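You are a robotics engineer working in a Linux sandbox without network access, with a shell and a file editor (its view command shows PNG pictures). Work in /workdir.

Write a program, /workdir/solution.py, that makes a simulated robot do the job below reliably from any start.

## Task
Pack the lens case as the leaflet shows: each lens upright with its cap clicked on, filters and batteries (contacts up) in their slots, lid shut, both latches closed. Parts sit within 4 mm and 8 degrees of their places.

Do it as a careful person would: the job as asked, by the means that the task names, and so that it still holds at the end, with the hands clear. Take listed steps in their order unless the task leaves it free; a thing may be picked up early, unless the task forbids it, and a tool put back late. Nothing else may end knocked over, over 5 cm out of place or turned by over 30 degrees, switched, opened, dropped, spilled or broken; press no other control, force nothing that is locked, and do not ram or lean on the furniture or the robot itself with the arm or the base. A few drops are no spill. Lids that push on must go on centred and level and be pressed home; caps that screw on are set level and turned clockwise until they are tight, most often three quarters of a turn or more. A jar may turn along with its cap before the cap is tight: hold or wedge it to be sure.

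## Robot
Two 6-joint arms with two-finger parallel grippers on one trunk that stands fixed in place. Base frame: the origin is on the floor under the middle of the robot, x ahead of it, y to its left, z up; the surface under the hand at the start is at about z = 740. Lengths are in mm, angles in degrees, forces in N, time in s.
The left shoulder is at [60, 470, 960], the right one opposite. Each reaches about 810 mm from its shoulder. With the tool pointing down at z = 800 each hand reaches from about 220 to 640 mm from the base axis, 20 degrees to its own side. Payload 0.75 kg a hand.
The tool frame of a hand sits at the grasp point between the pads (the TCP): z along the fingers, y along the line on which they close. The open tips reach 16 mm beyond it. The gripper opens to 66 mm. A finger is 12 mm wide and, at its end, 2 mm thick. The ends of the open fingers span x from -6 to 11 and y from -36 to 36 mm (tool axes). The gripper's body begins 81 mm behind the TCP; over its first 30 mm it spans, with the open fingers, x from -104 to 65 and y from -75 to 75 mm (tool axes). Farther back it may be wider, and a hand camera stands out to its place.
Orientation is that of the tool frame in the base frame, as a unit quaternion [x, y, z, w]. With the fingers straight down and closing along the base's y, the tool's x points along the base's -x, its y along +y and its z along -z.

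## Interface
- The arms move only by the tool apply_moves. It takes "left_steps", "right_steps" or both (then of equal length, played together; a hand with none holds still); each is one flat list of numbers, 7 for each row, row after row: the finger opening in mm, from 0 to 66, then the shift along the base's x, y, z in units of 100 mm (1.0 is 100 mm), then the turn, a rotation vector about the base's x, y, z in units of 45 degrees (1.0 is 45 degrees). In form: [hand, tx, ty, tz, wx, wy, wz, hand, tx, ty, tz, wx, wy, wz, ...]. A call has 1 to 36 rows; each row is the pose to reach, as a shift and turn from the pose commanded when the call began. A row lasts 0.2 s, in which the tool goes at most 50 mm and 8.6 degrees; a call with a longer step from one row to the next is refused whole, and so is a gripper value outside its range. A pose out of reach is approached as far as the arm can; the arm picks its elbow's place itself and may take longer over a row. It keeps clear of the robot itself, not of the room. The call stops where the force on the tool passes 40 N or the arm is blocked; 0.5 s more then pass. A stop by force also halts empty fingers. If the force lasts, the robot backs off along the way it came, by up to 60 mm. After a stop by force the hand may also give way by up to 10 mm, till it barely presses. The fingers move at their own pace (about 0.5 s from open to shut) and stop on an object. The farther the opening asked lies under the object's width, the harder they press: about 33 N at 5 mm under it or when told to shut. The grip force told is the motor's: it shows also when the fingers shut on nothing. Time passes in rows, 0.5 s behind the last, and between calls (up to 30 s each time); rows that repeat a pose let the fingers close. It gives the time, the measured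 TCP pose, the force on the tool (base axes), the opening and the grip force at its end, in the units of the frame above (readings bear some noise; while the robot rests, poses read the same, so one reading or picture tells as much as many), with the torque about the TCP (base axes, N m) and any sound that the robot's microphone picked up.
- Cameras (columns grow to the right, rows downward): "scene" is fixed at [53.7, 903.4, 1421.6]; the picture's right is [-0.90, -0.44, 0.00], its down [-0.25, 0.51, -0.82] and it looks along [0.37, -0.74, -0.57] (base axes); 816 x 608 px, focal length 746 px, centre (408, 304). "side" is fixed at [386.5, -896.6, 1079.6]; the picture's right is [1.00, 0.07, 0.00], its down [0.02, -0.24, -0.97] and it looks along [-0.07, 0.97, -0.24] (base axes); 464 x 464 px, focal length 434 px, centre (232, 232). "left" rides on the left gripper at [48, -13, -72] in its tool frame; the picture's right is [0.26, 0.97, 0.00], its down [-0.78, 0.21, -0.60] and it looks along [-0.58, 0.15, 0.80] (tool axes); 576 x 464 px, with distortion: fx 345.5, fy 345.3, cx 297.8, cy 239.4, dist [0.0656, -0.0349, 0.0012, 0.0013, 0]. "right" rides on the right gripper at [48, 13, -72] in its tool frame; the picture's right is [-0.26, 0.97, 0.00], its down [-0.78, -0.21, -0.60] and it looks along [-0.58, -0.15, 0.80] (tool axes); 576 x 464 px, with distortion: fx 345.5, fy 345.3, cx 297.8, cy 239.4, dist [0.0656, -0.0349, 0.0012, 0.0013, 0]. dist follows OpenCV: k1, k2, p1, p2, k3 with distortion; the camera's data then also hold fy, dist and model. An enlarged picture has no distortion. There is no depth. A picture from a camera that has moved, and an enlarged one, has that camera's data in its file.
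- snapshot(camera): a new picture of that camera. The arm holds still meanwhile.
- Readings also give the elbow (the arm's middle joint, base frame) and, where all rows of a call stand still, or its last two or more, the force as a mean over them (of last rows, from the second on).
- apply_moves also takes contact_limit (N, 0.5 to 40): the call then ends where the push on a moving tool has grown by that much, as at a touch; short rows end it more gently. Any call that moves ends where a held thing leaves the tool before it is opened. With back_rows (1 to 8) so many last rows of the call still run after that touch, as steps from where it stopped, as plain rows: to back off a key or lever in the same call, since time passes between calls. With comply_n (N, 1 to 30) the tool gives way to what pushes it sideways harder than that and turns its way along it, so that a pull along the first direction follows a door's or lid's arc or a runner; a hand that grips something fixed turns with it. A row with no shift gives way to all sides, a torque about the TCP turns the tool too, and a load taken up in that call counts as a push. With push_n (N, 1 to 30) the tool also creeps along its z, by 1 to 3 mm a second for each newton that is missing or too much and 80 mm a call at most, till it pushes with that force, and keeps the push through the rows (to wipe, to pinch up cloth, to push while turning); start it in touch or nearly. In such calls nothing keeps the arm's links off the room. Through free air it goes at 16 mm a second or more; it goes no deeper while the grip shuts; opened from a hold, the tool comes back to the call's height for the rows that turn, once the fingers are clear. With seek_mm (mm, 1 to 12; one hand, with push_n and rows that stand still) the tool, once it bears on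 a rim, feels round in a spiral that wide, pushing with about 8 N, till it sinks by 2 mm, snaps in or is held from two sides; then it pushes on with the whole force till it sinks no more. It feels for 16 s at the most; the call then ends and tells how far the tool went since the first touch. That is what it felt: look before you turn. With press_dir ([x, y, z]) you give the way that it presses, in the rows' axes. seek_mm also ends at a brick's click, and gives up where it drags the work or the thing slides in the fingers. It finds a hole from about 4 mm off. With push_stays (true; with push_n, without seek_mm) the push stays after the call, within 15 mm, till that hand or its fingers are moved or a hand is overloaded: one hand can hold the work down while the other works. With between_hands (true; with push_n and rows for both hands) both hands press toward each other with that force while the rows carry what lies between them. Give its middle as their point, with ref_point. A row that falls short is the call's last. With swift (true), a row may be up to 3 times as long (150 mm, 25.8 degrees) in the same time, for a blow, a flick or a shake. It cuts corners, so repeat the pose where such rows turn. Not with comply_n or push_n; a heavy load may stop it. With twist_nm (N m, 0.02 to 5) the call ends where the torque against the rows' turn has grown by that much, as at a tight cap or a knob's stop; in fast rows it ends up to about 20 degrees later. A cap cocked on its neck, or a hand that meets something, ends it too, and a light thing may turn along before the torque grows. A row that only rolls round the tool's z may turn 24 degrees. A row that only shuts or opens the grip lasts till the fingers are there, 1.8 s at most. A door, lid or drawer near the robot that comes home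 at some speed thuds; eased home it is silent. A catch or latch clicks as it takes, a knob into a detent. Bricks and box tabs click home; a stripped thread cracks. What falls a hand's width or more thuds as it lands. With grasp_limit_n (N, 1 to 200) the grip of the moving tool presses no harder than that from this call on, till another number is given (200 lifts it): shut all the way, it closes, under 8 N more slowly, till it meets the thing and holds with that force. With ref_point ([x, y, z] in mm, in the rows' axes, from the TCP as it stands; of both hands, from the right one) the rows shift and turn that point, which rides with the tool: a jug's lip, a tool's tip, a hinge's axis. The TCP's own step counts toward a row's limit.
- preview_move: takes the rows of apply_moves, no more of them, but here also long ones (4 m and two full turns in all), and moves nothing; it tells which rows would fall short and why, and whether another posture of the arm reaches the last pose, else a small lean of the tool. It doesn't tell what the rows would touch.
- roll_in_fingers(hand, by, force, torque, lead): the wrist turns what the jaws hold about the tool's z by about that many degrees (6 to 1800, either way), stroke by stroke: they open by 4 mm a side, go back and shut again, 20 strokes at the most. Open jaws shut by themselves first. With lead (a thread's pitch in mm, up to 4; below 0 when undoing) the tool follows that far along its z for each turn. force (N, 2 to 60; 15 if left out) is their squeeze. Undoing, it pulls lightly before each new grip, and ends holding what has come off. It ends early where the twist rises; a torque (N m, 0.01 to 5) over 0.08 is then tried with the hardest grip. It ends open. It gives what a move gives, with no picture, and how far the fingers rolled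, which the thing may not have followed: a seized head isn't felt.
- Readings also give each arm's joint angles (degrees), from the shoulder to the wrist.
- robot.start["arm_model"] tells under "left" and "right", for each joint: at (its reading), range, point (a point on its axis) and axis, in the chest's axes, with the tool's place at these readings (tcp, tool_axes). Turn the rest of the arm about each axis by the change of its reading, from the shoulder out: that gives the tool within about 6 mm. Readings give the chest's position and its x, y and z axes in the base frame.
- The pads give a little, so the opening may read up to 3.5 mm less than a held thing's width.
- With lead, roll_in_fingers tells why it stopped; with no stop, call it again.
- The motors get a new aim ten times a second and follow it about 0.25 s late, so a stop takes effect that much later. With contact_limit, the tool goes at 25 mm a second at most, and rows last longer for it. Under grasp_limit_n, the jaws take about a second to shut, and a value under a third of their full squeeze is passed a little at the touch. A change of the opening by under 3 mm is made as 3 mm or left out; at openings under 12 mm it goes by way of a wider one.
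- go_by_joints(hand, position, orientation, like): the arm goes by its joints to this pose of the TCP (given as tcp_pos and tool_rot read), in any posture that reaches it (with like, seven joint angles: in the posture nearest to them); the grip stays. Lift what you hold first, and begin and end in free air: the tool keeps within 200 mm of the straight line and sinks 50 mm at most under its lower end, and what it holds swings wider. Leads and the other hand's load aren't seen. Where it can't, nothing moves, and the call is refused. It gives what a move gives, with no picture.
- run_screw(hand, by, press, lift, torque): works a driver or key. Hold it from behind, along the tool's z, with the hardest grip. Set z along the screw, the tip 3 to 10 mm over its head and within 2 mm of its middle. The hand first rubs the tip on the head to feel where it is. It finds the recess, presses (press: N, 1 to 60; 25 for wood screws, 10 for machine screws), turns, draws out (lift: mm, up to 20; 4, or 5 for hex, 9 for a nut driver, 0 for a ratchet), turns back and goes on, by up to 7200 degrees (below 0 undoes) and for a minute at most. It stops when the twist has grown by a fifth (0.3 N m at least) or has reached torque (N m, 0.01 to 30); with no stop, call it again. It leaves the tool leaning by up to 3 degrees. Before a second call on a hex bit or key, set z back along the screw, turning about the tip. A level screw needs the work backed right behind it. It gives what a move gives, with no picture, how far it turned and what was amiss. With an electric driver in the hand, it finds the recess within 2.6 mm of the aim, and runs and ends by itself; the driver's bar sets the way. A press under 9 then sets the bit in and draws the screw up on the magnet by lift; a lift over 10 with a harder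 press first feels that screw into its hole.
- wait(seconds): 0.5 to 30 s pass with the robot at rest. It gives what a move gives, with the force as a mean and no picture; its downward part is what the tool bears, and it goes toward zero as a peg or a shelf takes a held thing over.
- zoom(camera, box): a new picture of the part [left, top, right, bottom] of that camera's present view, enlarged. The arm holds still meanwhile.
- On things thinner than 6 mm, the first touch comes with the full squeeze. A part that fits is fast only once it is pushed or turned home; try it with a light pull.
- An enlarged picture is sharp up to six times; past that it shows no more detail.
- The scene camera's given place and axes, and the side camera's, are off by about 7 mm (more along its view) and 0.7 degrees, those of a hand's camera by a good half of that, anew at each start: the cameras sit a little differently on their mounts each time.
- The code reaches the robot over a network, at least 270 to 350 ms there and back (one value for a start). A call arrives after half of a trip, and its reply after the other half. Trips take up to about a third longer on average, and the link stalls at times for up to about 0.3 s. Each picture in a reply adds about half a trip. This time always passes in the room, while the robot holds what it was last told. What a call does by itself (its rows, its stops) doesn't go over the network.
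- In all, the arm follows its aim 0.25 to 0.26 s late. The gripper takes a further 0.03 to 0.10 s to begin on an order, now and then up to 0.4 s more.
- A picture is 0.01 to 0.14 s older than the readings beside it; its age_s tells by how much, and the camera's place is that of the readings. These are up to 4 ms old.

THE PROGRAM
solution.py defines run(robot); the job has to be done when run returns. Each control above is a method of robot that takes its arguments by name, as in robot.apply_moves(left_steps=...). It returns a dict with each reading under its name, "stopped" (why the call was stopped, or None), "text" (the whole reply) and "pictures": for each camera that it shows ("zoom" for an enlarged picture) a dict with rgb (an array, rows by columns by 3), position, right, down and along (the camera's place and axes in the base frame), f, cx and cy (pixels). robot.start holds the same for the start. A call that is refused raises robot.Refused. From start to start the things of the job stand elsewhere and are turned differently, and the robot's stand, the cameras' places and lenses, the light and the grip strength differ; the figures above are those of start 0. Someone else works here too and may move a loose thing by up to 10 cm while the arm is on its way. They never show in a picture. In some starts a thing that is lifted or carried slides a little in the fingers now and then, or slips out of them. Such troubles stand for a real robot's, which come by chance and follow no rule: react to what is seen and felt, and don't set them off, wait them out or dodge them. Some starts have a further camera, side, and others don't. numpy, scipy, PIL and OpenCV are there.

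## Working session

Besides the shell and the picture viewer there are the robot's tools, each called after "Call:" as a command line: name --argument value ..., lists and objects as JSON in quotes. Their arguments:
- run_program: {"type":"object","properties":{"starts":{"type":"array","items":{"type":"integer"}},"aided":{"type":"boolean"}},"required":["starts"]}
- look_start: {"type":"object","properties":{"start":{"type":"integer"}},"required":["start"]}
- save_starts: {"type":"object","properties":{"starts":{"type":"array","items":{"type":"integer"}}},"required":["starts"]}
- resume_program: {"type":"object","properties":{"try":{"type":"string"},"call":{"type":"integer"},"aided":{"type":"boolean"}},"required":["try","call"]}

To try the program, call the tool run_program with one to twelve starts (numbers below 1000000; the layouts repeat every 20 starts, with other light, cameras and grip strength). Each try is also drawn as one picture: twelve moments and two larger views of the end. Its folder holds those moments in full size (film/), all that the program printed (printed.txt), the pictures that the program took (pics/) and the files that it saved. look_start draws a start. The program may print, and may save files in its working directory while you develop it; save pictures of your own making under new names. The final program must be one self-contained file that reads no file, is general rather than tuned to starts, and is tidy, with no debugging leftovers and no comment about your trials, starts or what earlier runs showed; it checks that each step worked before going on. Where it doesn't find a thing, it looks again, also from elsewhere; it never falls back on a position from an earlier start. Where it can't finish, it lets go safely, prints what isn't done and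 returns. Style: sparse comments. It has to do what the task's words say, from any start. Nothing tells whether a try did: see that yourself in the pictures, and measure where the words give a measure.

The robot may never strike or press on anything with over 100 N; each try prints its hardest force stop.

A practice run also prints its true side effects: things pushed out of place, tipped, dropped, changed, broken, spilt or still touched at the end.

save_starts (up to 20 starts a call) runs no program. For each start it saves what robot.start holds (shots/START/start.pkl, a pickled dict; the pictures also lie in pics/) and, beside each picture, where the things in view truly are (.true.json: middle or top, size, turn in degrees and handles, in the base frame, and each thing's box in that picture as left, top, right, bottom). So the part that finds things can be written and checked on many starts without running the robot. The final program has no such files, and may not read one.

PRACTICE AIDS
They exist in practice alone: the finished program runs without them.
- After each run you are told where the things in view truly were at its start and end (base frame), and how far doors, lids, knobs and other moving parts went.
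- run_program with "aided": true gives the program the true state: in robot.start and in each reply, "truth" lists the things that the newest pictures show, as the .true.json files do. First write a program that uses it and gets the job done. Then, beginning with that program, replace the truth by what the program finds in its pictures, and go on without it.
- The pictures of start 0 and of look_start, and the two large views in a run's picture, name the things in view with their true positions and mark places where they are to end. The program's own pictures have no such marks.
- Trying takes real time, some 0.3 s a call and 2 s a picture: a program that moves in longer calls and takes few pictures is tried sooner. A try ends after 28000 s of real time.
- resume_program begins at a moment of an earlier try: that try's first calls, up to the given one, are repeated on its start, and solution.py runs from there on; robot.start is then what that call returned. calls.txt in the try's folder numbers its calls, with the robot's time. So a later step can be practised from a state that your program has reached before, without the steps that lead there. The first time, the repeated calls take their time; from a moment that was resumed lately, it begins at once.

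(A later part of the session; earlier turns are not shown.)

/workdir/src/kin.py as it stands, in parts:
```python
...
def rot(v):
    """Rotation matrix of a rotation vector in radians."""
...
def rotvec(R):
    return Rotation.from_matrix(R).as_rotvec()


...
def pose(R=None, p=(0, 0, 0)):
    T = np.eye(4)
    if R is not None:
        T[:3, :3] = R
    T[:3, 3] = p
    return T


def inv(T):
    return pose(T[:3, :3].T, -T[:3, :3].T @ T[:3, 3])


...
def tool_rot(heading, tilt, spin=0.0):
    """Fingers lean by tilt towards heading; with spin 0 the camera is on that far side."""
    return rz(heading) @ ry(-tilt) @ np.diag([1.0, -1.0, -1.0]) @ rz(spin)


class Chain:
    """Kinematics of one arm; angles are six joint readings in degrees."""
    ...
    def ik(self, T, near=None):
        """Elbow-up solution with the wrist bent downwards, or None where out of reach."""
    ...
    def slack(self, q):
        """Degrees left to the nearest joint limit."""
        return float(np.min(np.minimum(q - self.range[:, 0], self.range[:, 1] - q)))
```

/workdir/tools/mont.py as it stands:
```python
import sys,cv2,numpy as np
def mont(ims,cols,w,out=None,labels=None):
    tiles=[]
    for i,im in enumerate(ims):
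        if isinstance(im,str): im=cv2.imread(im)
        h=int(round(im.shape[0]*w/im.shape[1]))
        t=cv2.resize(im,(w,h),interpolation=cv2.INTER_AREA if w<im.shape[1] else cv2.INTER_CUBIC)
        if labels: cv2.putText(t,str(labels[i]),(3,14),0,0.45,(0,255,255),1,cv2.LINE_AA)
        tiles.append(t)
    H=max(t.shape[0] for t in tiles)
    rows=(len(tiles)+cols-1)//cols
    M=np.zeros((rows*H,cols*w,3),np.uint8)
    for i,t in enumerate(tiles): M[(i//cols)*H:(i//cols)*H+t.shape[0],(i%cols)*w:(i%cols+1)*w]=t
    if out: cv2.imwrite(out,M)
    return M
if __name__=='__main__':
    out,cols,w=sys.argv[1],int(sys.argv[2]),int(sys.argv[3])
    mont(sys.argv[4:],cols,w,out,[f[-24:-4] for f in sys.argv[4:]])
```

```bash
cd /workdir; cat > tools/build.py <<'E'
"""build.py file1 file2 ... -> solution.py (concatenation, local imports dropped)"""
import sys,re,os
local={f[:-3] for d in ('src','exp') for f in os.listdir(d) if f.endswith('.py')}
imports=[];body=[]
for f in sys.argv[1:]:
    out=[]
    for l in open(f).read().split('\n'):
        m=re.match(r'(from (\S+) import|import (\S+))',l)
        if m:
            if (m.group(2) or m.group(3)) not in local and l not in imports: imports.append(l)
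            continue
        out.append(l)
    body.append('\n'.join(out).strip('\n'))
head=open('src/head.txt').read() if os.path.exists('src/head.txt') else ''
imports.sort(key=lambda l:(l.startswith('from'),l))
open('solution.py','w').write(head+'\n'.join(imports)+'\n\n'+'\n\n\n'.join(body)+'\n')
compile(open('solution.py').read(),'solution.py','exec')
E
cat > exp/basic.py <<'E'
import pickle, time
import numpy as np
from kin import *
LOG=[]
class B:
    def __init__(s,robot,side):
        s.r=robot;s.side=side;s.ch=Chain(robot.start['arm_model'][side],np.array(robot.start['chest position']))
        s.grip=66;s.take(robot.start);s.cmd=s.T.copy()
    def take(s,r):
        s.last=r
        s.T=pose(Rotation.from_quat(r[s.side+'_tool_rot']).as_matrix(),r[s.side+'_tcp_pos'])
        s.q=np.array(r[s.side+'_joint angles'])[Chain.ORDER]
        s.F=np.array(r.get(s.side+'_mean force',r[s.side+'_force']));s.w=r[s.side+'_grip_width']
    def note(s,kind,r,**kw):
        LOG.append(dict(kind=kind,side=s.side,cmd=s.cmd.copy(),T=s.T.copy(),q=s.q.copy(),F=s.F,w=s.w,t=s.last['time_s'],M=s.last[s.side+'_moment'],stopped=r.get('stopped'),truth=r.get('truth'),**kw))
    def jump(s,T):
        q=s.ch.ik(T); like=np.zeros(7); like[Chain.ORDER]=q
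        r=s.r.go_by_joints(hand=s.side,position=T[:3,3].tolist(),orientation=Rotation.from_matrix(T[:3,:3]).as_quat().tolist(),like=like.tolist())
        s.cmd=T.copy();s.take(r);s.note('jump',r);return r
    def rows(s,Ts,grip=None,**kw):
        if grip is not None: s.grip=grip
        rows=[]
        for T in Ts: rows+=[float(s.grip)]+((T[:3,3]-s.cmd[:3,3])/100).tolist()+(rotvec(T[:3,:3]@s.cmd[:3,:3].T)/(np.pi/4)).tolist()
        t0=time.time()
        r=s.r.apply_moves(**{s.side+'_steps':rows},**kw)
        s.cmd=Ts[-1].copy();s.take(r);s.note('move',r,n=len(Ts),real=time.time()-t0)
        extra=[l for l in r['text'].split('\n') if not l.startswith(('left','right','chest','time_s','truth'))]
        if r['stopped'] or extra: print('   !!',r['stopped'],extra)
        return r
    def line(s,T,step=30,deg=7,grip=None,hold=0,**kw):
        d=T[:3,3]-s.cmd[:3,3];w=rotvec(T[:3,:3]@s.cmd[:3,:3].T)
        n=int(max(1,np.ceil(np.linalg.norm(d)/step),np.ceil(np.degrees(np.linalg.norm(w))/deg)))
        Ts=[pose(rot(w*k/n)@s.cmd[:3,:3],s.cmd[:3,3]+d*k/n) for k in range(1,n+1)]+[T]*hold
        for i in range(0,len(Ts),36):
            r=s.rows(Ts[i:i+36],grip,**kw)
            if r['stopped']: break
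        return r
    def snap(s,box=None,cam=None):
        cam=cam or s.side
        r=s.r.zoom(camera=cam,box=box) if box else s.r.snapshot(camera=cam)
        p=r['pictures']['zoom' if box else cam]
        s.note('pic',r,pic=p,cam=cam,box=box);return p
def dump(): pickle.dump(LOG,open('log.pkl','wb'))
E
cat > exp/e1.py <<'E'
from basic import *
def run(robot):
    L,R=B(robot,'left'),B(robot,'right')
    def P(x,y,z,h,t,s=0): return pose(tool_rot(h,t,s),(x,y,z))
    try:
        R.jump(P(330,-300,1020,-25,30))
        L.jump(P(330,300,1020,25,30))
        for a,ps in ((L,[(400,330,980,20,35),(400,330,900,20,35),(330,250,900,0,30),(500,330,900,10,30),(480,400,880,30,20),(330,400,880,40,10),(400,250,880,0,0),(380,120,900,0,30),(400,60,900,0,30),(380,20,950,0,35),(380,20,950,-30,35),(430,-40,880,-30,30),(440,100,860,-20,20),(350,0,860,-30,20),(350,120,860,0,10),(300,300,950,20,20)]),
                     (R,[(400,-280,980,-20,35),(400,-280,880,-20,35),(330,-245,860,0,30),(500,-300,850,-10,30),(540,-200,850,0,20),(340,-350,850,-30,10),(420,-250,830,0,0),(380,-120,900,0,30),(400,-40,900,0,30),(380,20,950,0,35),(380,20,950,30,35),(430,60,880,30,30),(440,-80,860,20,20),(350,60,860,30,25),(350,-70,860,0,10),(300,-300,950,-20,20)])):
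            for p in ps:
                T=P(*p);q=a.ch.ik(T)
                if q is None or a.ch.slack(q)<2: print('skip',p,q);continue
                a.line(T);a.snap()
                print(a.side,p,(a.T[:3,3]-T[:3,3]).round(1),(a.q-q).round(1),a.F,round(LOG[-2]['real'],1),LOG[-2]['n'])
                if p[:4]==(380,20,950,0):
                    a.snap([100,40,500,362])
    finally: dump()
E
python3 tools/build.py src/kin.py exp/basic.py exp/e1.py
```

```text
(no output)
```

Call:
run_program --starts '[0,3]' --aided true

```text
start 0: the program ran to its end; ended at 79 s after 68 calls; force stops 0; side effects: none; picture: runs/004_start0/film.png
truly, at the start (base frame, mm): wide lens middle [431.0, 207.0, 776.0], turned 0.0 degrees; normal lens middle [518.0, 407.0, 779.0], turned 146.0 degrees; portrait lens middle [525.0, 245.0, 782.0], turned -90.0 degrees; long lens middle [284.0, 255.0, 785.0], turned -52.0 degrees; amber filter middle [330.0, -245.0, 778.0], turned -90.0 degrees; daylight filter middle [330.0, -295.0, 778.0], turned -90.0 degrees; dense filter middle [330.0, -195.0, 778.0], turned -90.0 degrees; camera battery middle [379.0, 277.0, 779.0], turned 100.0 degrees; camera battery middle [393.0, 346.0, 779.0], turned 111.0 degrees; wide lens cap middle [341.0, -344.0, 756.0], turned 3.0 degrees; normal lens cap middle [580.0, -304.0, 753.0], turned -13.0 degrees; portrait lens cap middle [477.0, -200.0, 756.0], turned -156.0 degrees; long lens cap middle [430.0, -300.0, 756.0], turned -90.0 degrees; left case latch middle [287.0, 105.0, 780.0], turned to 75.0 degrees (shut 0.0, open 75.0); lens case lid middle [552.0, 20.0, 882.0], turned to 100.0 degrees (shut 0.0, open 100.0); lens case middle [399.0, 20.0, 773.0],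 turned -90.0 degrees
truly, at the end (base frame, mm): wide lens middle [431.0, 207.0, 776.0], turned 0.0 degrees; normal lens middle [518.0, 407.0, 779.0], turned 146.0 degrees; portrait lens middle [525.0, 245.0, 782.0], turned -90.0 degrees; long lens middle [284.0, 255.0, 785.0], turned -52.0 degrees; amber filter middle [330.0, -245.0, 778.0], turned -90.0 degrees; daylight filter middle [330.0, -295.0, 778.0], turned -90.0 degrees; dense filter middle [330.0, -195.0, 778.0], turned -90.0 degrees; camera battery middle [379.0, 277.0, 779.0], turned 100.0 degrees; camera battery middle [393.0, 346.0, 779.0], turned 111.0 degrees; wide lens cap middle [341.0, -344.0, 756.0], turned 3.0 degrees; normal lens cap middle [580.0, -304.0, 753.0], turned -13.0 degrees; portrait lens cap middle [477.0, -200.0, 756.0], turned -156.0 degrees; long lens cap middle [430.0, -300.0, 756.0], turned -90.0 degrees; left case latch middle [287.0, 105.0, 780.0], turned to 75.0 degrees (shut 0.0, open 75.0); right case latch middle [287.0, -65.0, 780.0], turned to 75.0 degrees (shut 0.0, open 75.0); lens case middle [399.0, 20.0, 773.0], turned -90.0 degrees
truly, parts that move: left case latch turns from 0 (shut) to 75 (open) degrees: 75 at the start, 75 to 75 on the way, 75 at the end; lens case lid turns from 0 (shut) to 100 (open) degrees: 100 at the start, 100 to 100 on the way, 100 at the end; right case latch turns from 0 (shut) to 75 (open) degrees: 75 at the start, 75 to 75 on the way, 75 at the end
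[-2.9  5.3 -0.2] 1.1 5
left (400, 60, 900, 0, 30) [-2.9  7.1 -9.7] [-0.2 -0.   1.7  0.  -0.5  0.2] [-3.5  7.3 -0.6] 0.9 3
left (380, 20, 950, 0, 35) [ -2.7   4.4 -11.9] [-0.1  0.4  1.2  0.5 -0.1 -0.2] [-3.1  7.8  0.2] 0.9 3
left (380, 20, 950, -30, 35) [ -3.6   0.3 -19.5] [ 0.4  1.7  0.7 -0.7 -0.3  0.9] [ 2.6 -6.9 -1.1] 1.3 5
left (430, -40, 880, -30, 30) [ -5.8   5.3 -13.9] [ 0.2  0.1  2.2 -0.2 -0.6  0.4] [-5.1  8.4 -0.1] 1.1 4
left (440, 100, 860, -20, 20) [ -4.6   4.4 -16.1] [ 0.1  1.3  0.7 -0.3  0.   0.2] [ 5.1 -6.9 -2.2] 1.2 5
left (350, 0, 860, -30, 20) [ -1.4   6.5 -10. ] [-0.3  0.6  0.8  0.2  0.1 -0.7] [-3.6  7.6  0.9] 1.2 5
left (350, 120, 860, 0, 10) [ -2.5  -0.1 -12.9] [ 0.3  2.  -0.5 -0.3  0.3 -0.2] [ 3.6 -5.9 -2.2] 1.2 5
left (300, 300, 950, 20, 20) [ 0.6 -1.3 -5.6] [-0.2  1.2 -0.1  0.3 -0.4 -1. ] [ 3.4 -3.5 -0.4] 1.5 7
right (400, -280, 980, -20, 35) [-5.9 -2.2 -8.5] [0.4 0.4 1.  0.3 0.4 0.1] [-3.9 -3.3 -1. ] 1.2 3
right (400, -280, 880, -20, 35) [-1.8  1.6 -2.8] [ 0.3  0.4 -0.1  0.3 -0.  -0.3] [-0.1  0.7  2.9] 1.1 4
right (330, -245, 860, 0, 30) [ 1.2 -4.  -8.6] [-0.8  1.4  0.1 -0.1 -0.6 -0.2] [ 4.4  3.7 -2.7] 1.1 3
right (500, -300, 850, -10, 30) [-8.1 -3.6 -8.3] [-0.   0.1  1.4  0.1 -0.3  0.2] [-5.5 -2.6  1.9] 1.4 6
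right (540, -200, 850, 0, 20) [ -4.7  -5.6 -10.4] [-0.   0.3  1.5 -0.5 -0.6  0.5] [-6.4 -4.   0.7] 1.3 4
right (340, -350, 850, -30, 10) [ 0.7  1.1 -6.6] [ 0.3  1.7 -0.6 -0.4 -0.1 -0.2] [ 5.4  2.7 -2.1] 1.9 9
right (420, -250, 830, 0, 0) [-3.3 -6.3 -7.5] [-0.4  0.4  1.2 -0.3 -0.6  0.5] [-5.1 -3.6  0.5] 1.4 5
right (380, -120, 900, 0, 30) [ -2.5  -8.1 -16. ] [-0.4  1.1  1.2  0.5 -0.4 -0.8] [-1.8 -2.1 -2. ] 1.5 6
right (400, -40, 900, 0, 30) [ -3.3  -7.3 -11. ] [-0.1  0.2  1.8 -0.1 -0.3  0.4] [-4.5 -7.   0.5] 1.3 3
right (380, 20, 950, 0, 35) [ -2.1  -6.6 -12.9] [-0.1  0.   2.2  0.2 -0.5  0.2] [-4.5 -9.4 -1.2] 1.0 3
right (380, 20, 950, 30, 35) [ -2.1  -0.2 -20.8] [ 0.3  2.  -0.1 -0.4  0.3  0.6] [ 3.7  9.  -1.1] 1.4 5
right (430, 60, 880, 30, 30) [ -6.4  -2.9 -13.8] [ 0.4  0.4  1.6 -0.2 -0.5  0.7] [ -6.8 -10.2  -0.5] 1.2 4
right (440, -80, 860, 20, 20) [ -5.5  -2.7 -16.4] [ 0.3  1.6  0.4 -0.3  0.3  0.5] [ 5.2  7.5 -2.3] 1.2 5
right (350, 60, 860, 30, 25) [ -4.9  -6.9 -12.6] [ 0.1  0.2  1.8  0.2 -0.4 -0.2] [-3.7 -9.1  0. ] 1.3 6
right (350, -70, 860, 0, 10) [ -0.5  -1.8 -15. ] [ 0.1  2.1 -0.6 -0.3  0.4 -0.6] [ 4.6  7.6 -2.3] 1.4 5
right (300, -300, 950, -20, 20) [-0.6  2.  -5.8] [ 0.3  1.2 -0.  -0.1 -0.3  0.1] [4.3 4.  0.6] 1.7 9

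start 3: the program ran to its end; ended at 79 s after 68 calls; force stops 0; side effects: none; picture: runs/004_start3/film.png
truly, at the start (base frame, mm): wide lens middle [425.0, 245.0, 776.0], turned -90.0 degrees; normal lens middle [528.0, 388.0, 779.0], turned 26.0 degrees; portrait lens middle [504.0, 213.0, 782.0], turned 6.0 degrees; long lens middle [442.0, 393.0, 785.0], turned -23.0 degrees; amber filter middle [330.0, -245.0, 778.0], turned -90.0 degrees; daylight filter middle [330.0, -295.0, 778.0], turned -90.0 degrees; dense filter middle [330.0, -195.0, 778.0], turned -90.0 degrees; camera battery middle [293.0, 380.0, 779.0], turned 167.0 degrees; camera battery middle [373.0, 259.0, 779.0], turned 0.0 degrees; wide lens cap middle [347.0, -372.0, 756.0], turned -110.0 degrees; normal lens cap middle [442.0, -175.0, 756.0], turned 34.0 degrees; portrait lens cap middle [525.0, -205.0, 756.0], turned -90.0 degrees; long lens cap middle [504.0, -300.0, 756.0], turned 5.0 degrees; left case latch middle [287.0, 105.0, 780.0], turned to 75.0 degrees (shut 0.0, open 75.0); right case latch middle [287.0, -65.0, 780.0], turned to 75.0 degrees (shut 0.0, open 75.0); lens case middle [399.0, 20.0, 773.0], turned -90.0 degrees
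truly, at the end (base frame, mm): wide lens middle [425.0, 245.0, 776.0], turned -90.0 degrees; normal lens middle [528.0, 388.0, 779.0], turned 26.0 degrees; portrait lens middle [504.0, 213.0, 782.0], turned 6.0 degrees; long lens middle [442.0, 393.0, 785.0], turned -23.0 degrees; amber filter middle [330.0, -245.0, 778.0], turned -90.0 degrees; daylight filter middle [330.0, -295.0, 778.0], turned -90.0 degrees; dense filter middle [330.0, -195.0, 778.0], turned -90.0 degrees; camera battery middle [293.0, 380.0, 779.0], turned 167.0 degrees; camera battery middle [373.0, 259.0, 779.0], turned 0.0 degrees; wide lens cap middle [347.0, -372.0, 756.0], turned -110.0 degrees; normal lens cap middle [442.0, -175.0, 756.0], turned 34.0 degrees; portrait lens cap middle [525.0, -205.0, 756.0], turned -90.0 degrees; long lens cap middle [504.0, -300.0, 756.0], turned 5.0 degrees; left case latch middle [287.0, 105.0, 780.0], turned to 75.0 degrees (shut 0.0, open 75.0); right case latch middle [287.0, -65.0, 780.0], turned to 75.0 degrees (shut 0.0, open 75.0); lens case middle [399.0, 20.0, 773.0], turned -90.0 degrees
truly, parts that move: left case latch turns from 0 (shut) to 75 (open) degrees: 75 at the start, 75 to 75 on the way, 75 at the end; right case latch turns from 0 (shut) to 75 (open) degrees: 75 at the start, 75 to 75 on the way, 75 at the end; lens case lid turns from 0 (shut) to 100 (open) degrees: 100 at the start, 100 to 100 on the way, 100 at the end
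-0.9] [-3.8  4.6  0.6] 1.2 5
left (400, 60, 900, 0, 30) [-2.8  7.6 -9.3] [-0.1 -0.1  1.9 -0.3 -0.5  0.5] [-3.6  6.1 -0.5] 0.9 3
left (380, 20, 950, 0, 35) [ -1.    6.3 -11.2] [-0.4  0.3  1.3  0.5 -0.1 -0.3] [-2.4  6.9  0.1] 1.0 3
left (380, 20, 950, -30, 35) [ -2.3   0.4 -18.5] [ 0.2  1.7  0.3 -0.1  0.1  0.7] [ 2.5 -7.6 -1. ] 1.4 5
left (430, -40, 880, -30, 30) [ -5.9   3.9 -13.3] [ 0.2  0.2  1.9 -0.2 -0.6  0.4] [-6.2  8.4  0.6] 1.1 4
left (440, 100, 860, -20, 20) [ -3.1   2.  -19. ] [ 0.1  2.1 -0.1 -0.   0.1  0.2] [ 6.2 -6.3 -2.1] 1.3 5
left (350, 0, 860, -30, 20) [ -3.    4.9 -11.5] [ 0.   0.6  1.1 -0.  -0.4  0. ] [-3.7  6.   1.2] 1.2 5
left (350, 120, 860, 0, 10) [ -3.7   1.6 -12.9] [ 0.3  1.6  0.1 -0.1  0.1 -0.6] [ 4.1 -5.4 -2.5] 1.3 5
left (300, 300, 950, 20, 20) [-3.  -2.4 -4.2] [ 0.5  0.7  0.1  0.4  0.1 -0.4] [ 2.5 -2.5  1. ] 1.5 7
right (400, -280, 980, -20, 35) [-6.8 -2.3 -9.3] [0.3 0.2 1.3 0.5 0.1 0.1] [-3.2 -2.8 -1. ] 1.4 3
right (400, -280, 880, -20, 35) [-3.2  0.6 -2.1] [ 0.3 -0.   0.2  0.6  0.1 -0.4] [0.5 1.8 3. ] 1.2 4
right (330, -245, 860, 0, 30) [-2.1 -3.1 -6.1] [0.  0.9 0.1 0.3 0.4 0.2] [ 3.7  4.7 -2.7] 1.1 3
right (500, -300, 850, -10, 30) [-6.5 -3.  -8.1] [ 0.1  0.3  1.1 -0.1 -0.   0.1] [-5.  -2.7  1.5] 1.4 6
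right (540, -200, 850, 0, 20) [ -5.   -6.8 -10.7] [-0.2  0.5  1.2 -0.3  0.1  0.2] [-8.6 -7.3  2.3] 1.2 4
right (340, -350, 850, -30, 10) [-1.2 -0.2 -6. ] [ 0.   1.3 -0.2  0.   0.  -0.7] [ 5.6  1.9 -1.5] 3.0 9
right (420, -250, 830, 0, 0) [-3.7 -5.7 -7.9] [-0.3  0.6  0.8 -0.2 -0.1  0.5] [-4.8 -2.5  0.4] 1.3 5
right (380, -120, 900, 0, 30) [ -4.3  -5.8 -14.2] [-0.1  0.9  1.   0.6 -0.2 -0.7] [-0.3 -2.9 -1.1] 1.5 6
right (400, -40, 900, 0, 30) [ -2.   -7.6 -11.5] [-0.2  0.2  1.8 -0.1 -0.5  0.2] [-4.9 -7.1  0.4] 1.2 3
right (380, 20, 950, 0, 35) [ -2.2  -3.6 -13. ] [-0.   0.7  0.7  0.4  0.3  0.1] [-3.6 -9.2 -0.8] 1.0 3
right (380, 20, 950, 30, 35) [ -2.2  -0.5 -21.6] [ 0.2  2.   0.3 -0.5 -0.1  0.7] [ 4.3  8.4 -1.6] 1.3 5
right (430, 60, 880, 30, 30) [ -5.4  -4.7 -14.1] [ 0.2  0.3  1.5  0.2 -0.1  0.2] [ -6.5 -10.2   0.1] 1.1 4
right (440, -80, 860, 20, 20) [ -2.2  -3.2 -19.7] [ 0.1  2.1 -0.2 -0.1  0.3  0.1] [ 5.4  6.5 -1.8] 1.2 5
right (350, 60, 860, 30, 25) [ -2.7  -4.  -12.2] [-0.   0.9  0.5  0.3  0.2 -0.5] [-3.6 -8.4  0.8] 1.3 6
right (350, -70, 860, 0, 10) [ -2.7  -1.5 -16.8] [ 0.3  2.1 -0.1 -0.2  0.  -0.2] [ 3.2  7.  -2.4] 1.3 5
right (300, -300, 950, -20, 20) [-2.2  2.9 -5.6] [ 0.6  1.1  0.   0.1 -0.1  0. ] [ 3.1  3.9 -0.2] 1.6 9
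```

```bash
cd /workdir; ls runs/004_start0/pics/*.png | wc -l; python3 tools/mont.py tmp/m.png 4 480 $(ls runs/004_start0/pics/*.png | sed -n '5,20p')
```

```text
38
```

View /workdir/tmp/m.png

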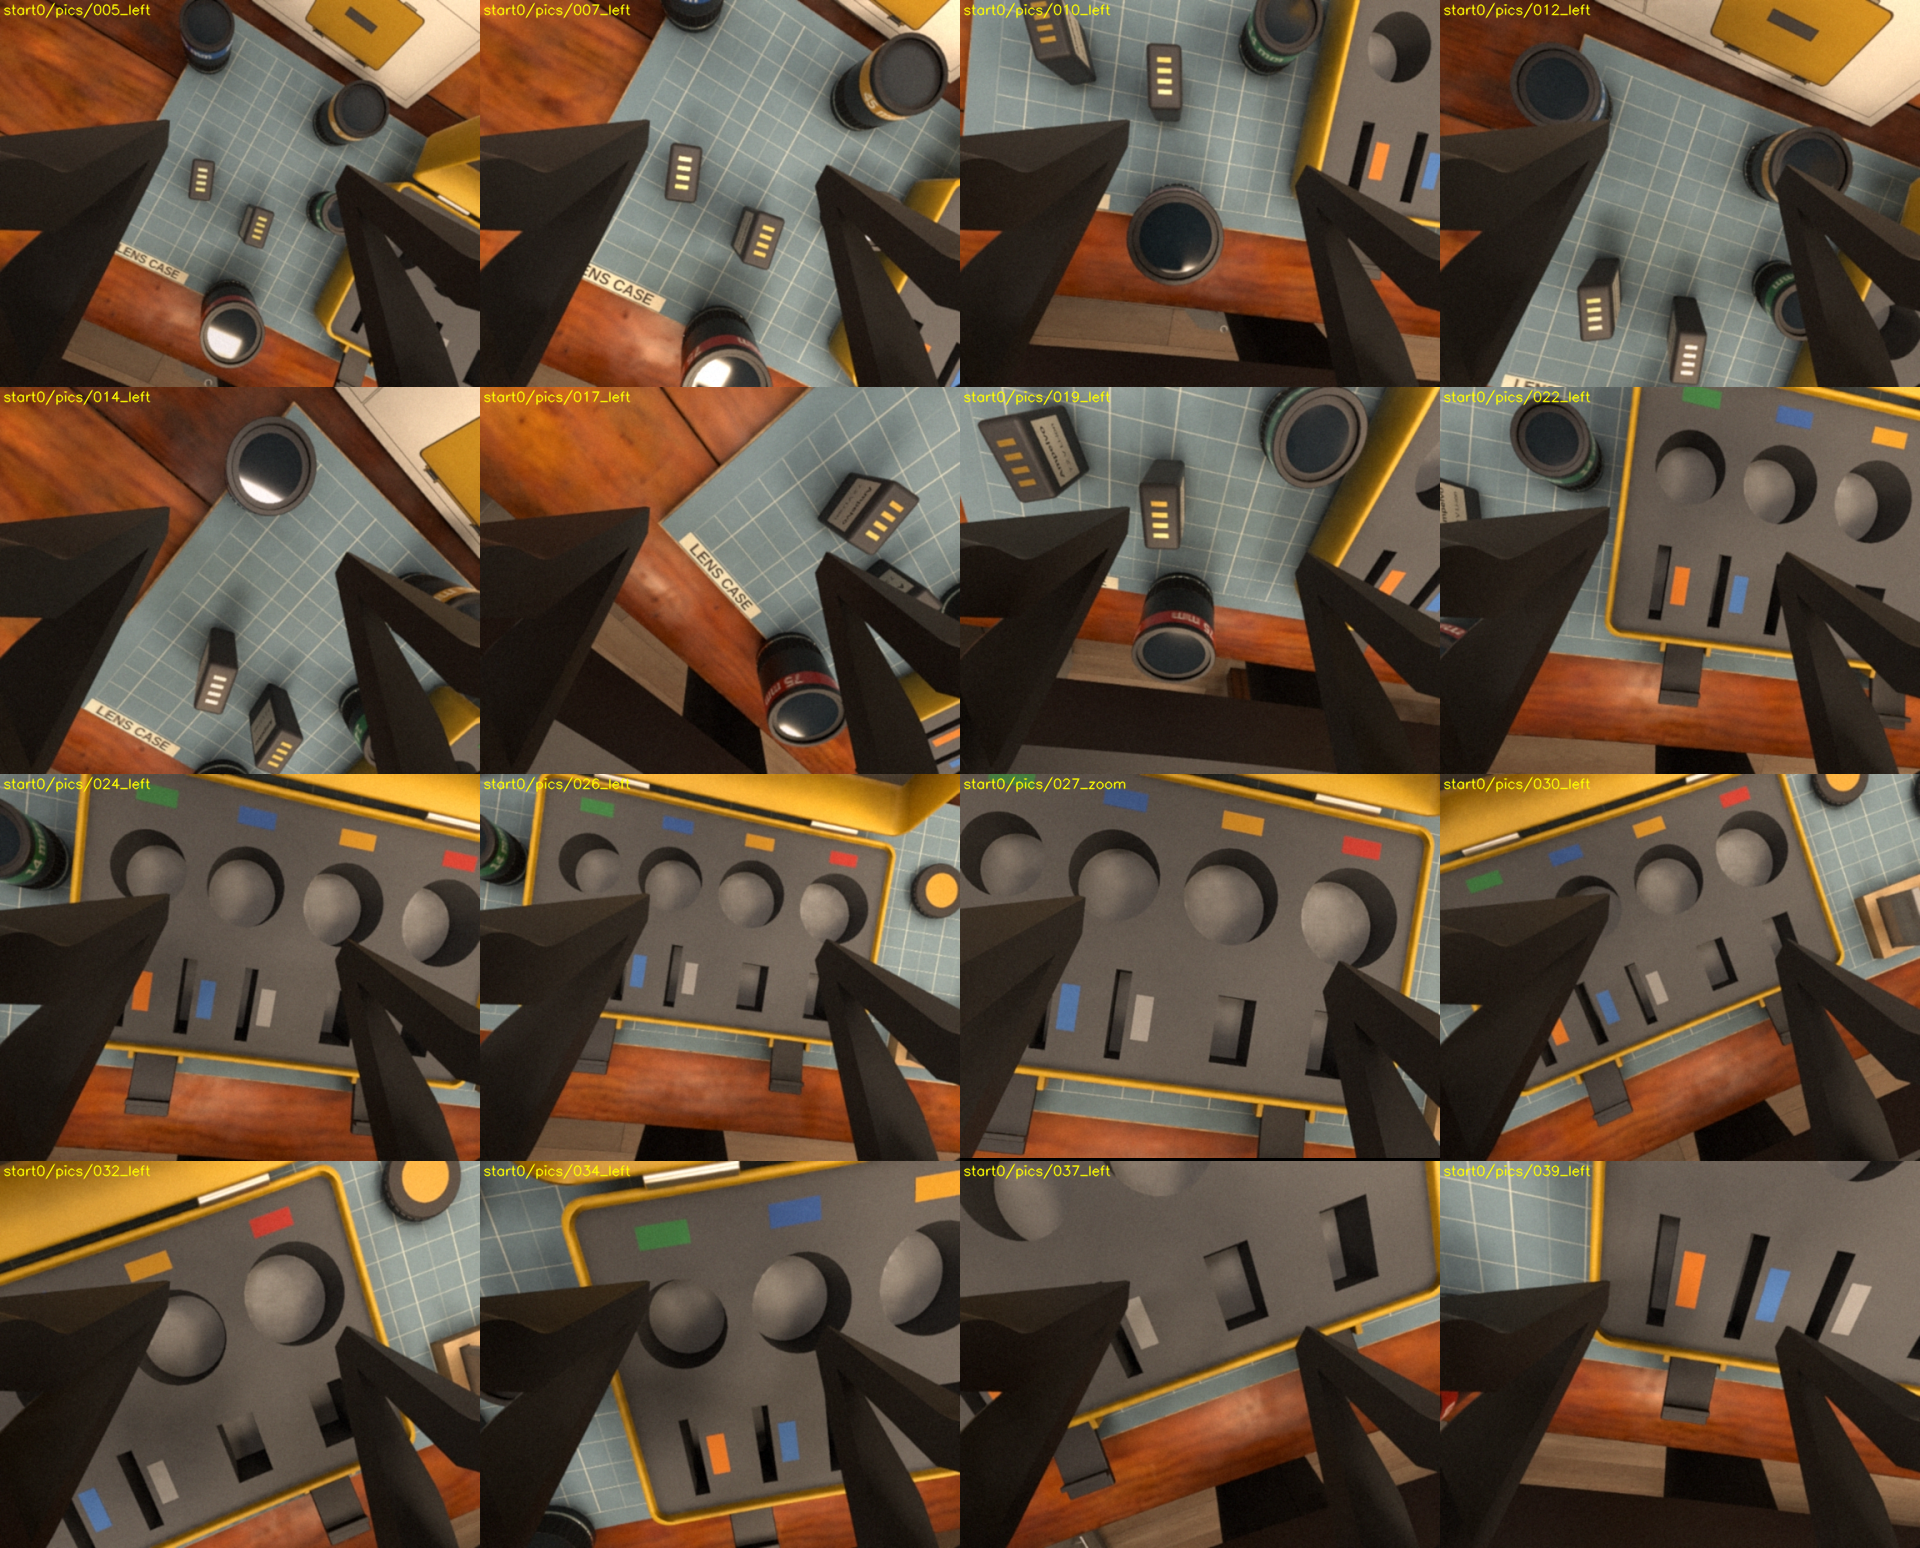

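```bash
cd /workdir; cat > src/view.py <<'E'
import cv2
import numpy as np
from kin import *


class View:
    """One picture with its lens model; T is the camera's pose in the world."""

    def __init__(self, pic):
        self.rgb = np.ascontiguousarray(pic["rgb"])
        self.h, self.w = self.rgb.shape[:2]
        self.f = np.array([pic["f"], pic.get("fy", pic["f"])])
        self.c = np.array([pic["cx"], pic["cy"]]) - 0.5
        self.dist = np.array(pic.get("dist", np.zeros(5)), float)
        axes = np.array([pic["right"], pic["down"], pic["along"]]).T
        self.read = pose(Rotation.from_matrix(axes).as_matrix(), pic["position"])
        self.T = self.read.copy()
        self.img = cv2.GaussianBlur(self.rgb.astype(np.float32), (0, 0), 0.7)

    def pixels(self, P):
        """Camera-frame points to pixels; points far outside the lens's cone land far outside the picture."""
        z = np.maximum(P[..., 2], 1.0)
        x, y = P[..., 0] / z, P[..., 1] / z
        k1, k2, p1, p2, k3 = self.dist
        r2 = np.minimum(x * x + y * y, 2.0)
        g = 1 + r2 * (k1 + r2 * (k2 + r2 * k3))
        xc, yc = np.clip(x, -2, 2), np.clip(y, -2, 2)
        u = x * g + 2 * p1 * xc * yc + p2 * (r2 + 2 * xc * xc)
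        v = y * g + p1 * (r2 + 2 * yc * yc) + 2 * p2 * xc * yc
        return np.stack([u, v], -1) * self.f + self.c

    def project(self, pts, T=None):
        T = self.T if T is None else T
        return self.pixels((np.asarray(pts, float) - T[:3, 3]) @ T[:3, :3])

    def rays(self, px):
        """Camera-frame directions (z = 1) of pixels."""
        px = np.asarray(px, float)
        K = np.array([[self.f[0], 0, self.c[0]], [0, self.f[1], self.c[1]], [0, 0, 1]])
        n = cv2.undistortPoints(px.reshape(-1, 1, 2), K, self.dist).reshape(px.shape)
        return np.concatenate([n, np.ones(px.shape[:-1] + (1,))], -1)

    def on_plane(self, px, z):
        d = self.rays(px) @ self.T[:3, :3].T
        return self.T[:3, 3] + d * ((z - self.T[2, 3]) / np.minimum(d[..., 2], -1e-3))[..., None]

    def inside(self, px, margin=2):
        return (px[..., 0] > margin) & (px[..., 0] < self.w - 1 - margin) & \
               (px[..., 1] > margin) & (px[..., 1] < self.h - 1 - margin)


def sample(img, px, nearest=False):
    flat = np.clip(px, -9, 9000).astype(np.float32).reshape(-1, 2)
    n = len(flat)
    padded = np.zeros((n // 512 * 512 + 512, 2), np.float32)
    padded[:n] = flat
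    out = cv2.remap(img, padded.reshape(-1, 512, 2), None, cv2.INTER_NEAREST if nearest else cv2.INTER_LINEAR,
                    borderMode=cv2.BORDER_REPLICATE)
    return out.reshape((-1,) + img.shape[2:])[:n].reshape(px.shape[:-1] + img.shape[2:])
E
cat > tools/dev.py <<'E'
import sys,pickle,glob,json,os
sys.path[:0]=['/workdir/src','/workdir/tools','/workdir/exp']
import numpy as np,cv2
np.set_printoptions(precision=2,suppress=True,linewidth=170)
from kin import *
from view import *
from mont import mont
def load(run): return pickle.load(open(glob.glob(f'/workdir/runs/{run}*/log.pkl')[0] if not run.endswith('pkl') else run,'rb'))
def ortho(v,x0,x1,y0,y1,z,s=3):
    xs=np.arange(x1,x0,-1/s);ys=np.arange(y1,y0,-1/s)
    P=np.stack(np.broadcast_arrays(xs[:,None],ys[None,:],z),-1)
    px=v.project(P); im=sample(v.rgb,px); im[~v.inside(px,0)]=0
    return im[...,::-1].copy()
def gridlines(im,x0,x1,y0,y1,s,step=50):
    for x in range(int(np.ceil(x0/step))*step,int(x1),step):
        r=int((x1-x)*s); cv2.line(im,(0,r),(im.shape[1],r),(0,255,0),1); cv2.putText(im,str(x),(0,r-2),0,0.4,(0,255,255))
    for y in range(int(np.ceil(y0/step))*step,int(y1),step):
        c=int((y1-y)*s); cv2.line(im,(c,0),(c,im.shape[0]),(0,255,0),1); cv2.putText(im,str(y),(c+2,10),0,0.4,(0,255,255))
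    return im
E
cat > tmp/t.py <<'E'
exec(open('tools/dev.py').read())
L=[e for e in load('004_start0') if e['kind']=='pic']
ims=[]
for i in (9,26,7,12):
    e=L[i];v=View(e['pic']);print(e['side'],v.T[:3,3],(inv(e['T'])@v.T)[:3,3])
    ims.append(gridlines(ortho(v,250,520,-150,190,793,2.5),250,520,-150,190,2.5))
mont(ims,2,850,'tmp/m.png')
print(L[9]['truth'])
E
python3 tmp/t.py | cut -c1-900
```

```text
left [ 378.    35.2 1024.5] [ 48.71 -12.77 -71.04]
right [ 377.8    4.  1024.7] [ 48.87  11.56 -72.39]
left [385.4 139.6 978.8] [ 49.47 -12.79 -71.3 ]
left [438.1 -28.7 952.1] [ 49.   -13.2  -71.06]
[{'name': 'wide lens', 'centre': [431.0, 207.0, 776.0], 'size': [44.0, 44.0, 50.0], 'yaw': 0.0, 'tilt': 0, 'foot_top_z': [751.0, 801.0]}, {'name': 'normal lens', 'centre': [518.0, 407.0, 779.0], 'size': [49.0, 49.0, 56.0], 'yaw': 146.0, 'tilt': 0, 'foot_top_z': [751.0, 807.0]}, {'name': 'portrait lens', 'centre': [525.0, 245.0, 782.0], 'size': [54.0, 54.0, 62.0], 'yaw': -90.0, 'tilt': 0, 'foot_top_z': [751.0, 813.0]}, {'name': 'long lens', 'centre': [284.0, 255.0, 785.0], 'size': [59.0, 59.0, 68.0], 'yaw': -52.0, 'tilt': 0, 'foot_top_z': [751.0, 819.0]}, {'name': 'amber filter', 'centre': [330.0, -245.0, 778.0], 'size': [7.0, 50.0, 50.0], 'yaw': -90.0, 'tilt': 0, 'foot_top_z': [753.0, 803.0]}, {'name': 'daylight filter', 'centre': [330.0, -295.0, 778.0], 'size': [7.0, 50.0, 50.0], 'yaw': -90.0, 'tilt': 0, 'foot_top_z': [753.0, 803.0]}, {'name': 'dense filter', 'centre': [330.0, -195.0, 7
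```

View /workdir/tmp/m.png

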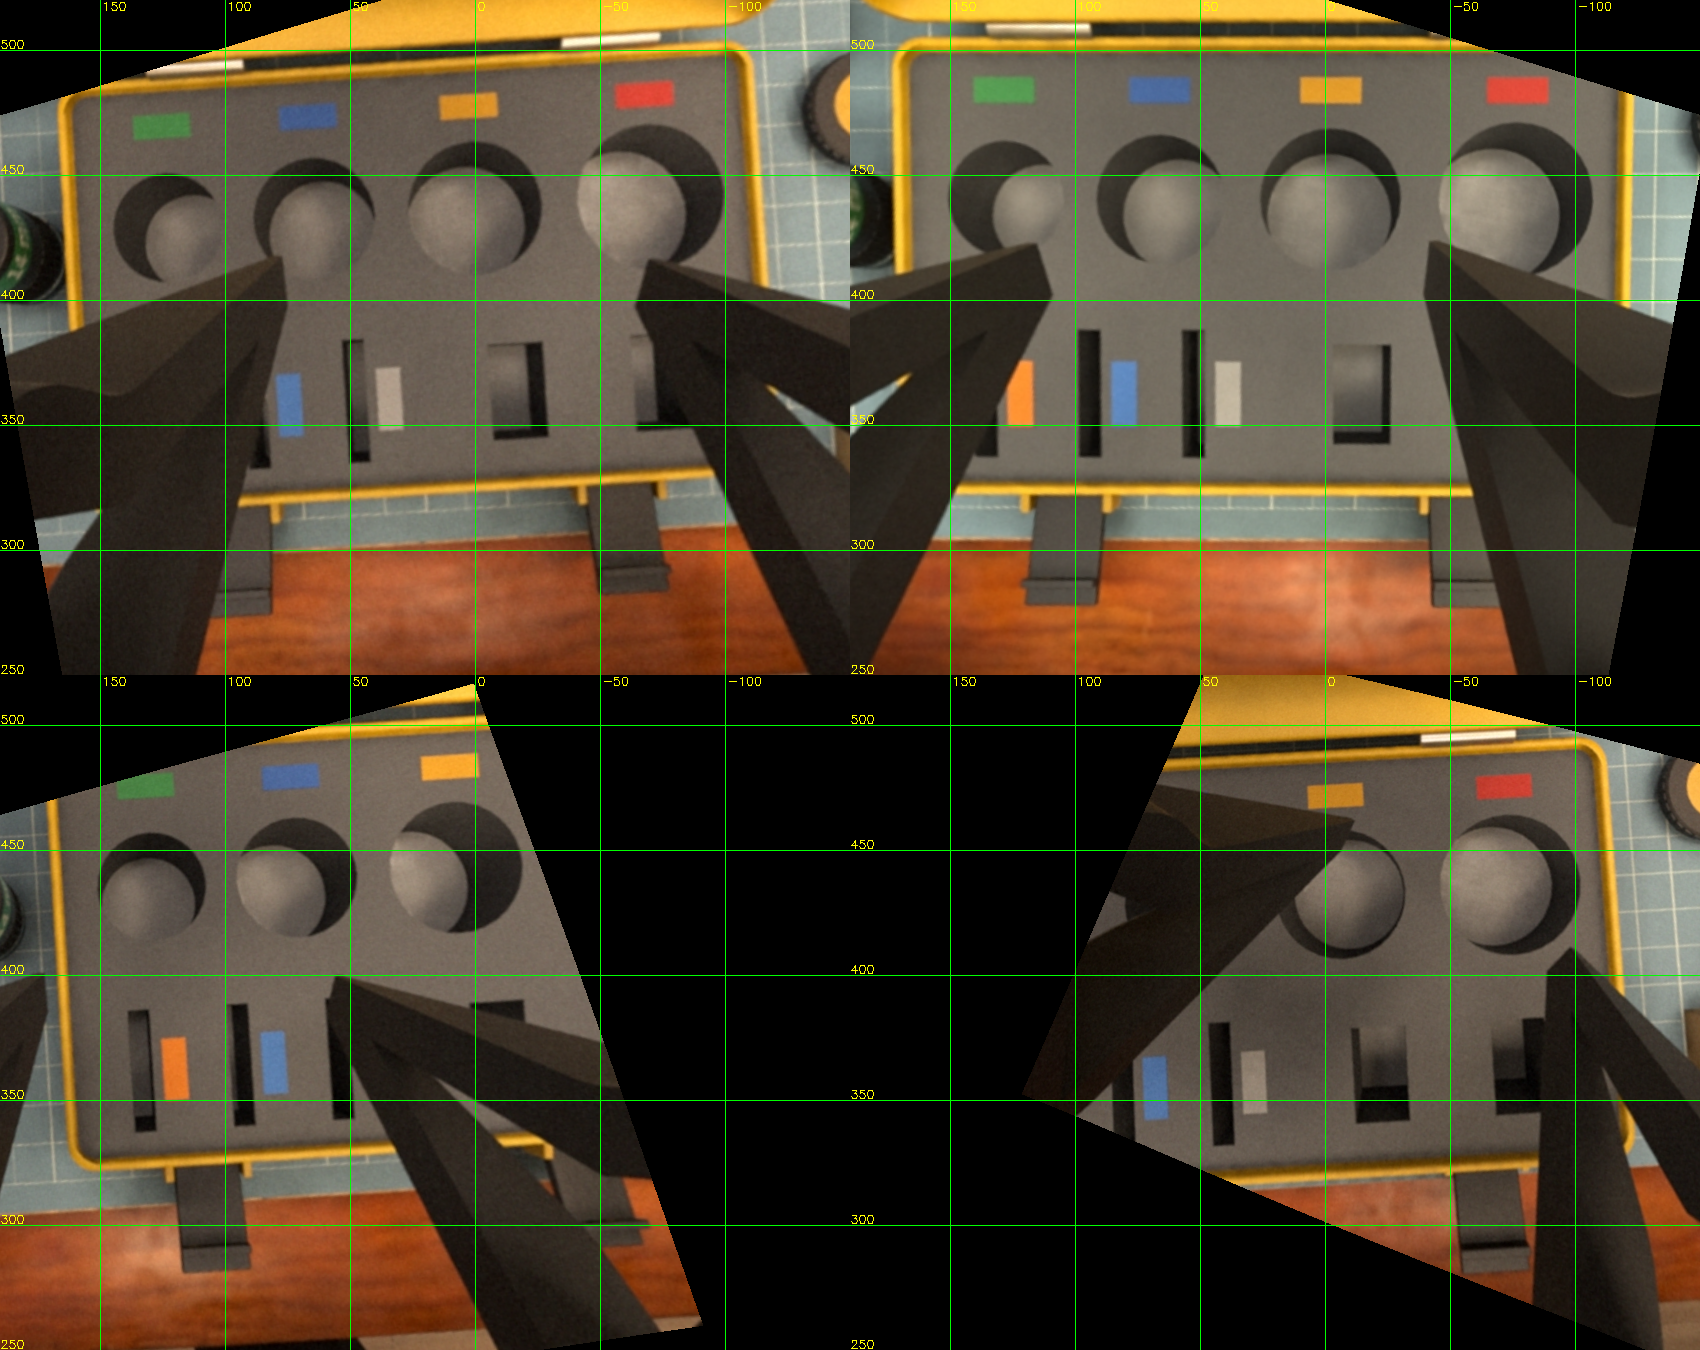

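```bash
cd /workdir; cat > tmp/t.py <<'E'
exec(open('tools/dev.py').read())
for s in range(0,20,2):
    d=pickle.load(open(f'shots/{s}/start.pkl','rb'));o=[]
    for h in ['left','right']:
        m=d['arm_model'][h]; T=pose(np.array(m['tool_axes']).T,np.array(m['tcp'])+d['chest position'])
        v=View(d['pictures'][h]); M=inv(T)@v.T
        o+=[M[:3,3],np.degrees(rotvec(M[:3,:3])),d['pictures'][h]['dist'][:2],d['pictures'][h]['cx']]
    print(s,*o)
L=[e for e in load('004_start0') if e['kind']=='pic']
ims=[]
for i in (1,0,18,17):
    e=L[i];v=View(e['pic'])
    b=(230,620,120,480) if i<10 else (230,620,-440,-80)
    ims.append(gridlines(ortho(v,*b,751,2.2),*b,2.2,100))
mont(ims,2,790,'tmp/m.png')
E
python3 tmp/t.py | cut -c1-900
```

```text
0 [ 47.5  -12.77 -71.52] [-31.23 -23.9   72.46] [ 0.07 -0.03] 297.8 [ 48.05  13.92 -72.32] [-25.72 -33.27 100.85] [ 0.07 -0.03] 297.8
2 [ 48.78 -12.08 -71.54] [-31.12 -23.89  72.43] [ 0.07 -0.03] 297.8 [ 49.46  12.29 -72.21] [-25.63 -33.28 100.79] [ 0.07 -0.03] 297.8
4 [ 48.9  -13.46 -71.65] [-31.15 -24.07  72.42] [ 0.07 -0.03] 297.8 [ 47.85  11.85 -72.65] [-25.69 -33.45 100.78] [ 0.07 -0.03] 297.8
6 [ 48.52 -11.8  -71.77] [-31.1  -23.94  72.38] [ 0.07 -0.03] 297.8 [ 49.15  12.88 -72.33] [-25.61 -33.36 100.73] [ 0.07 -0.03] 297.8
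8 [ 49.1  -13.14 -71.37] [-31.18 -24.    72.46] [ 0.07 -0.03] 297.8 [ 48.3   12.04 -72.15] [-25.71 -33.37 100.81] [ 0.07 -0.03] 297.8
10 [ 48.33 -13.63 -71.85] [-31.2  -24.01  72.4 ] [ 0.07 -0.03] 297.8 [ 47.28  12.26 -72.25] [-25.76 -33.37 100.77] [ 0.07 -0.03] 297.8
12 [ 48.47 -13.52 -71.68] [-31.13 -23.98  72.51] [ 0.07 -0.03] 297.8 [ 47.74  12.06 -72.44] [-25.68 -33.38 100.85] [ 0.07 -0.03] 297.8
14 [ 47.19 -12.6  -71.36] [-31.15 -23.94  72.43] [ 0.07 -0.03] 297.8 [ 48.19  13.98 -72.23] [-25.66 -33.34 100.8 ] [ 0.07 -0.03] 297.8
16 [ 48.56 -12.19 -71.26] [-31.05 -24.    72.45] [ 0.07 -0.03] 297.8 [ 49.33  12.65 -72.21] [-25.59 -33.41 100.79] [ 0.07 -0.03] 297.8
18 [ 48.95 -12.95 -71.72] [-31.1  -23.89  72.43] [ 0.07 -0.03] 297.8 [ 48.28  11.81 -72.33] [-25.62 -33.3  100.8 ] [ 0.07 -0.03] 297.8
```

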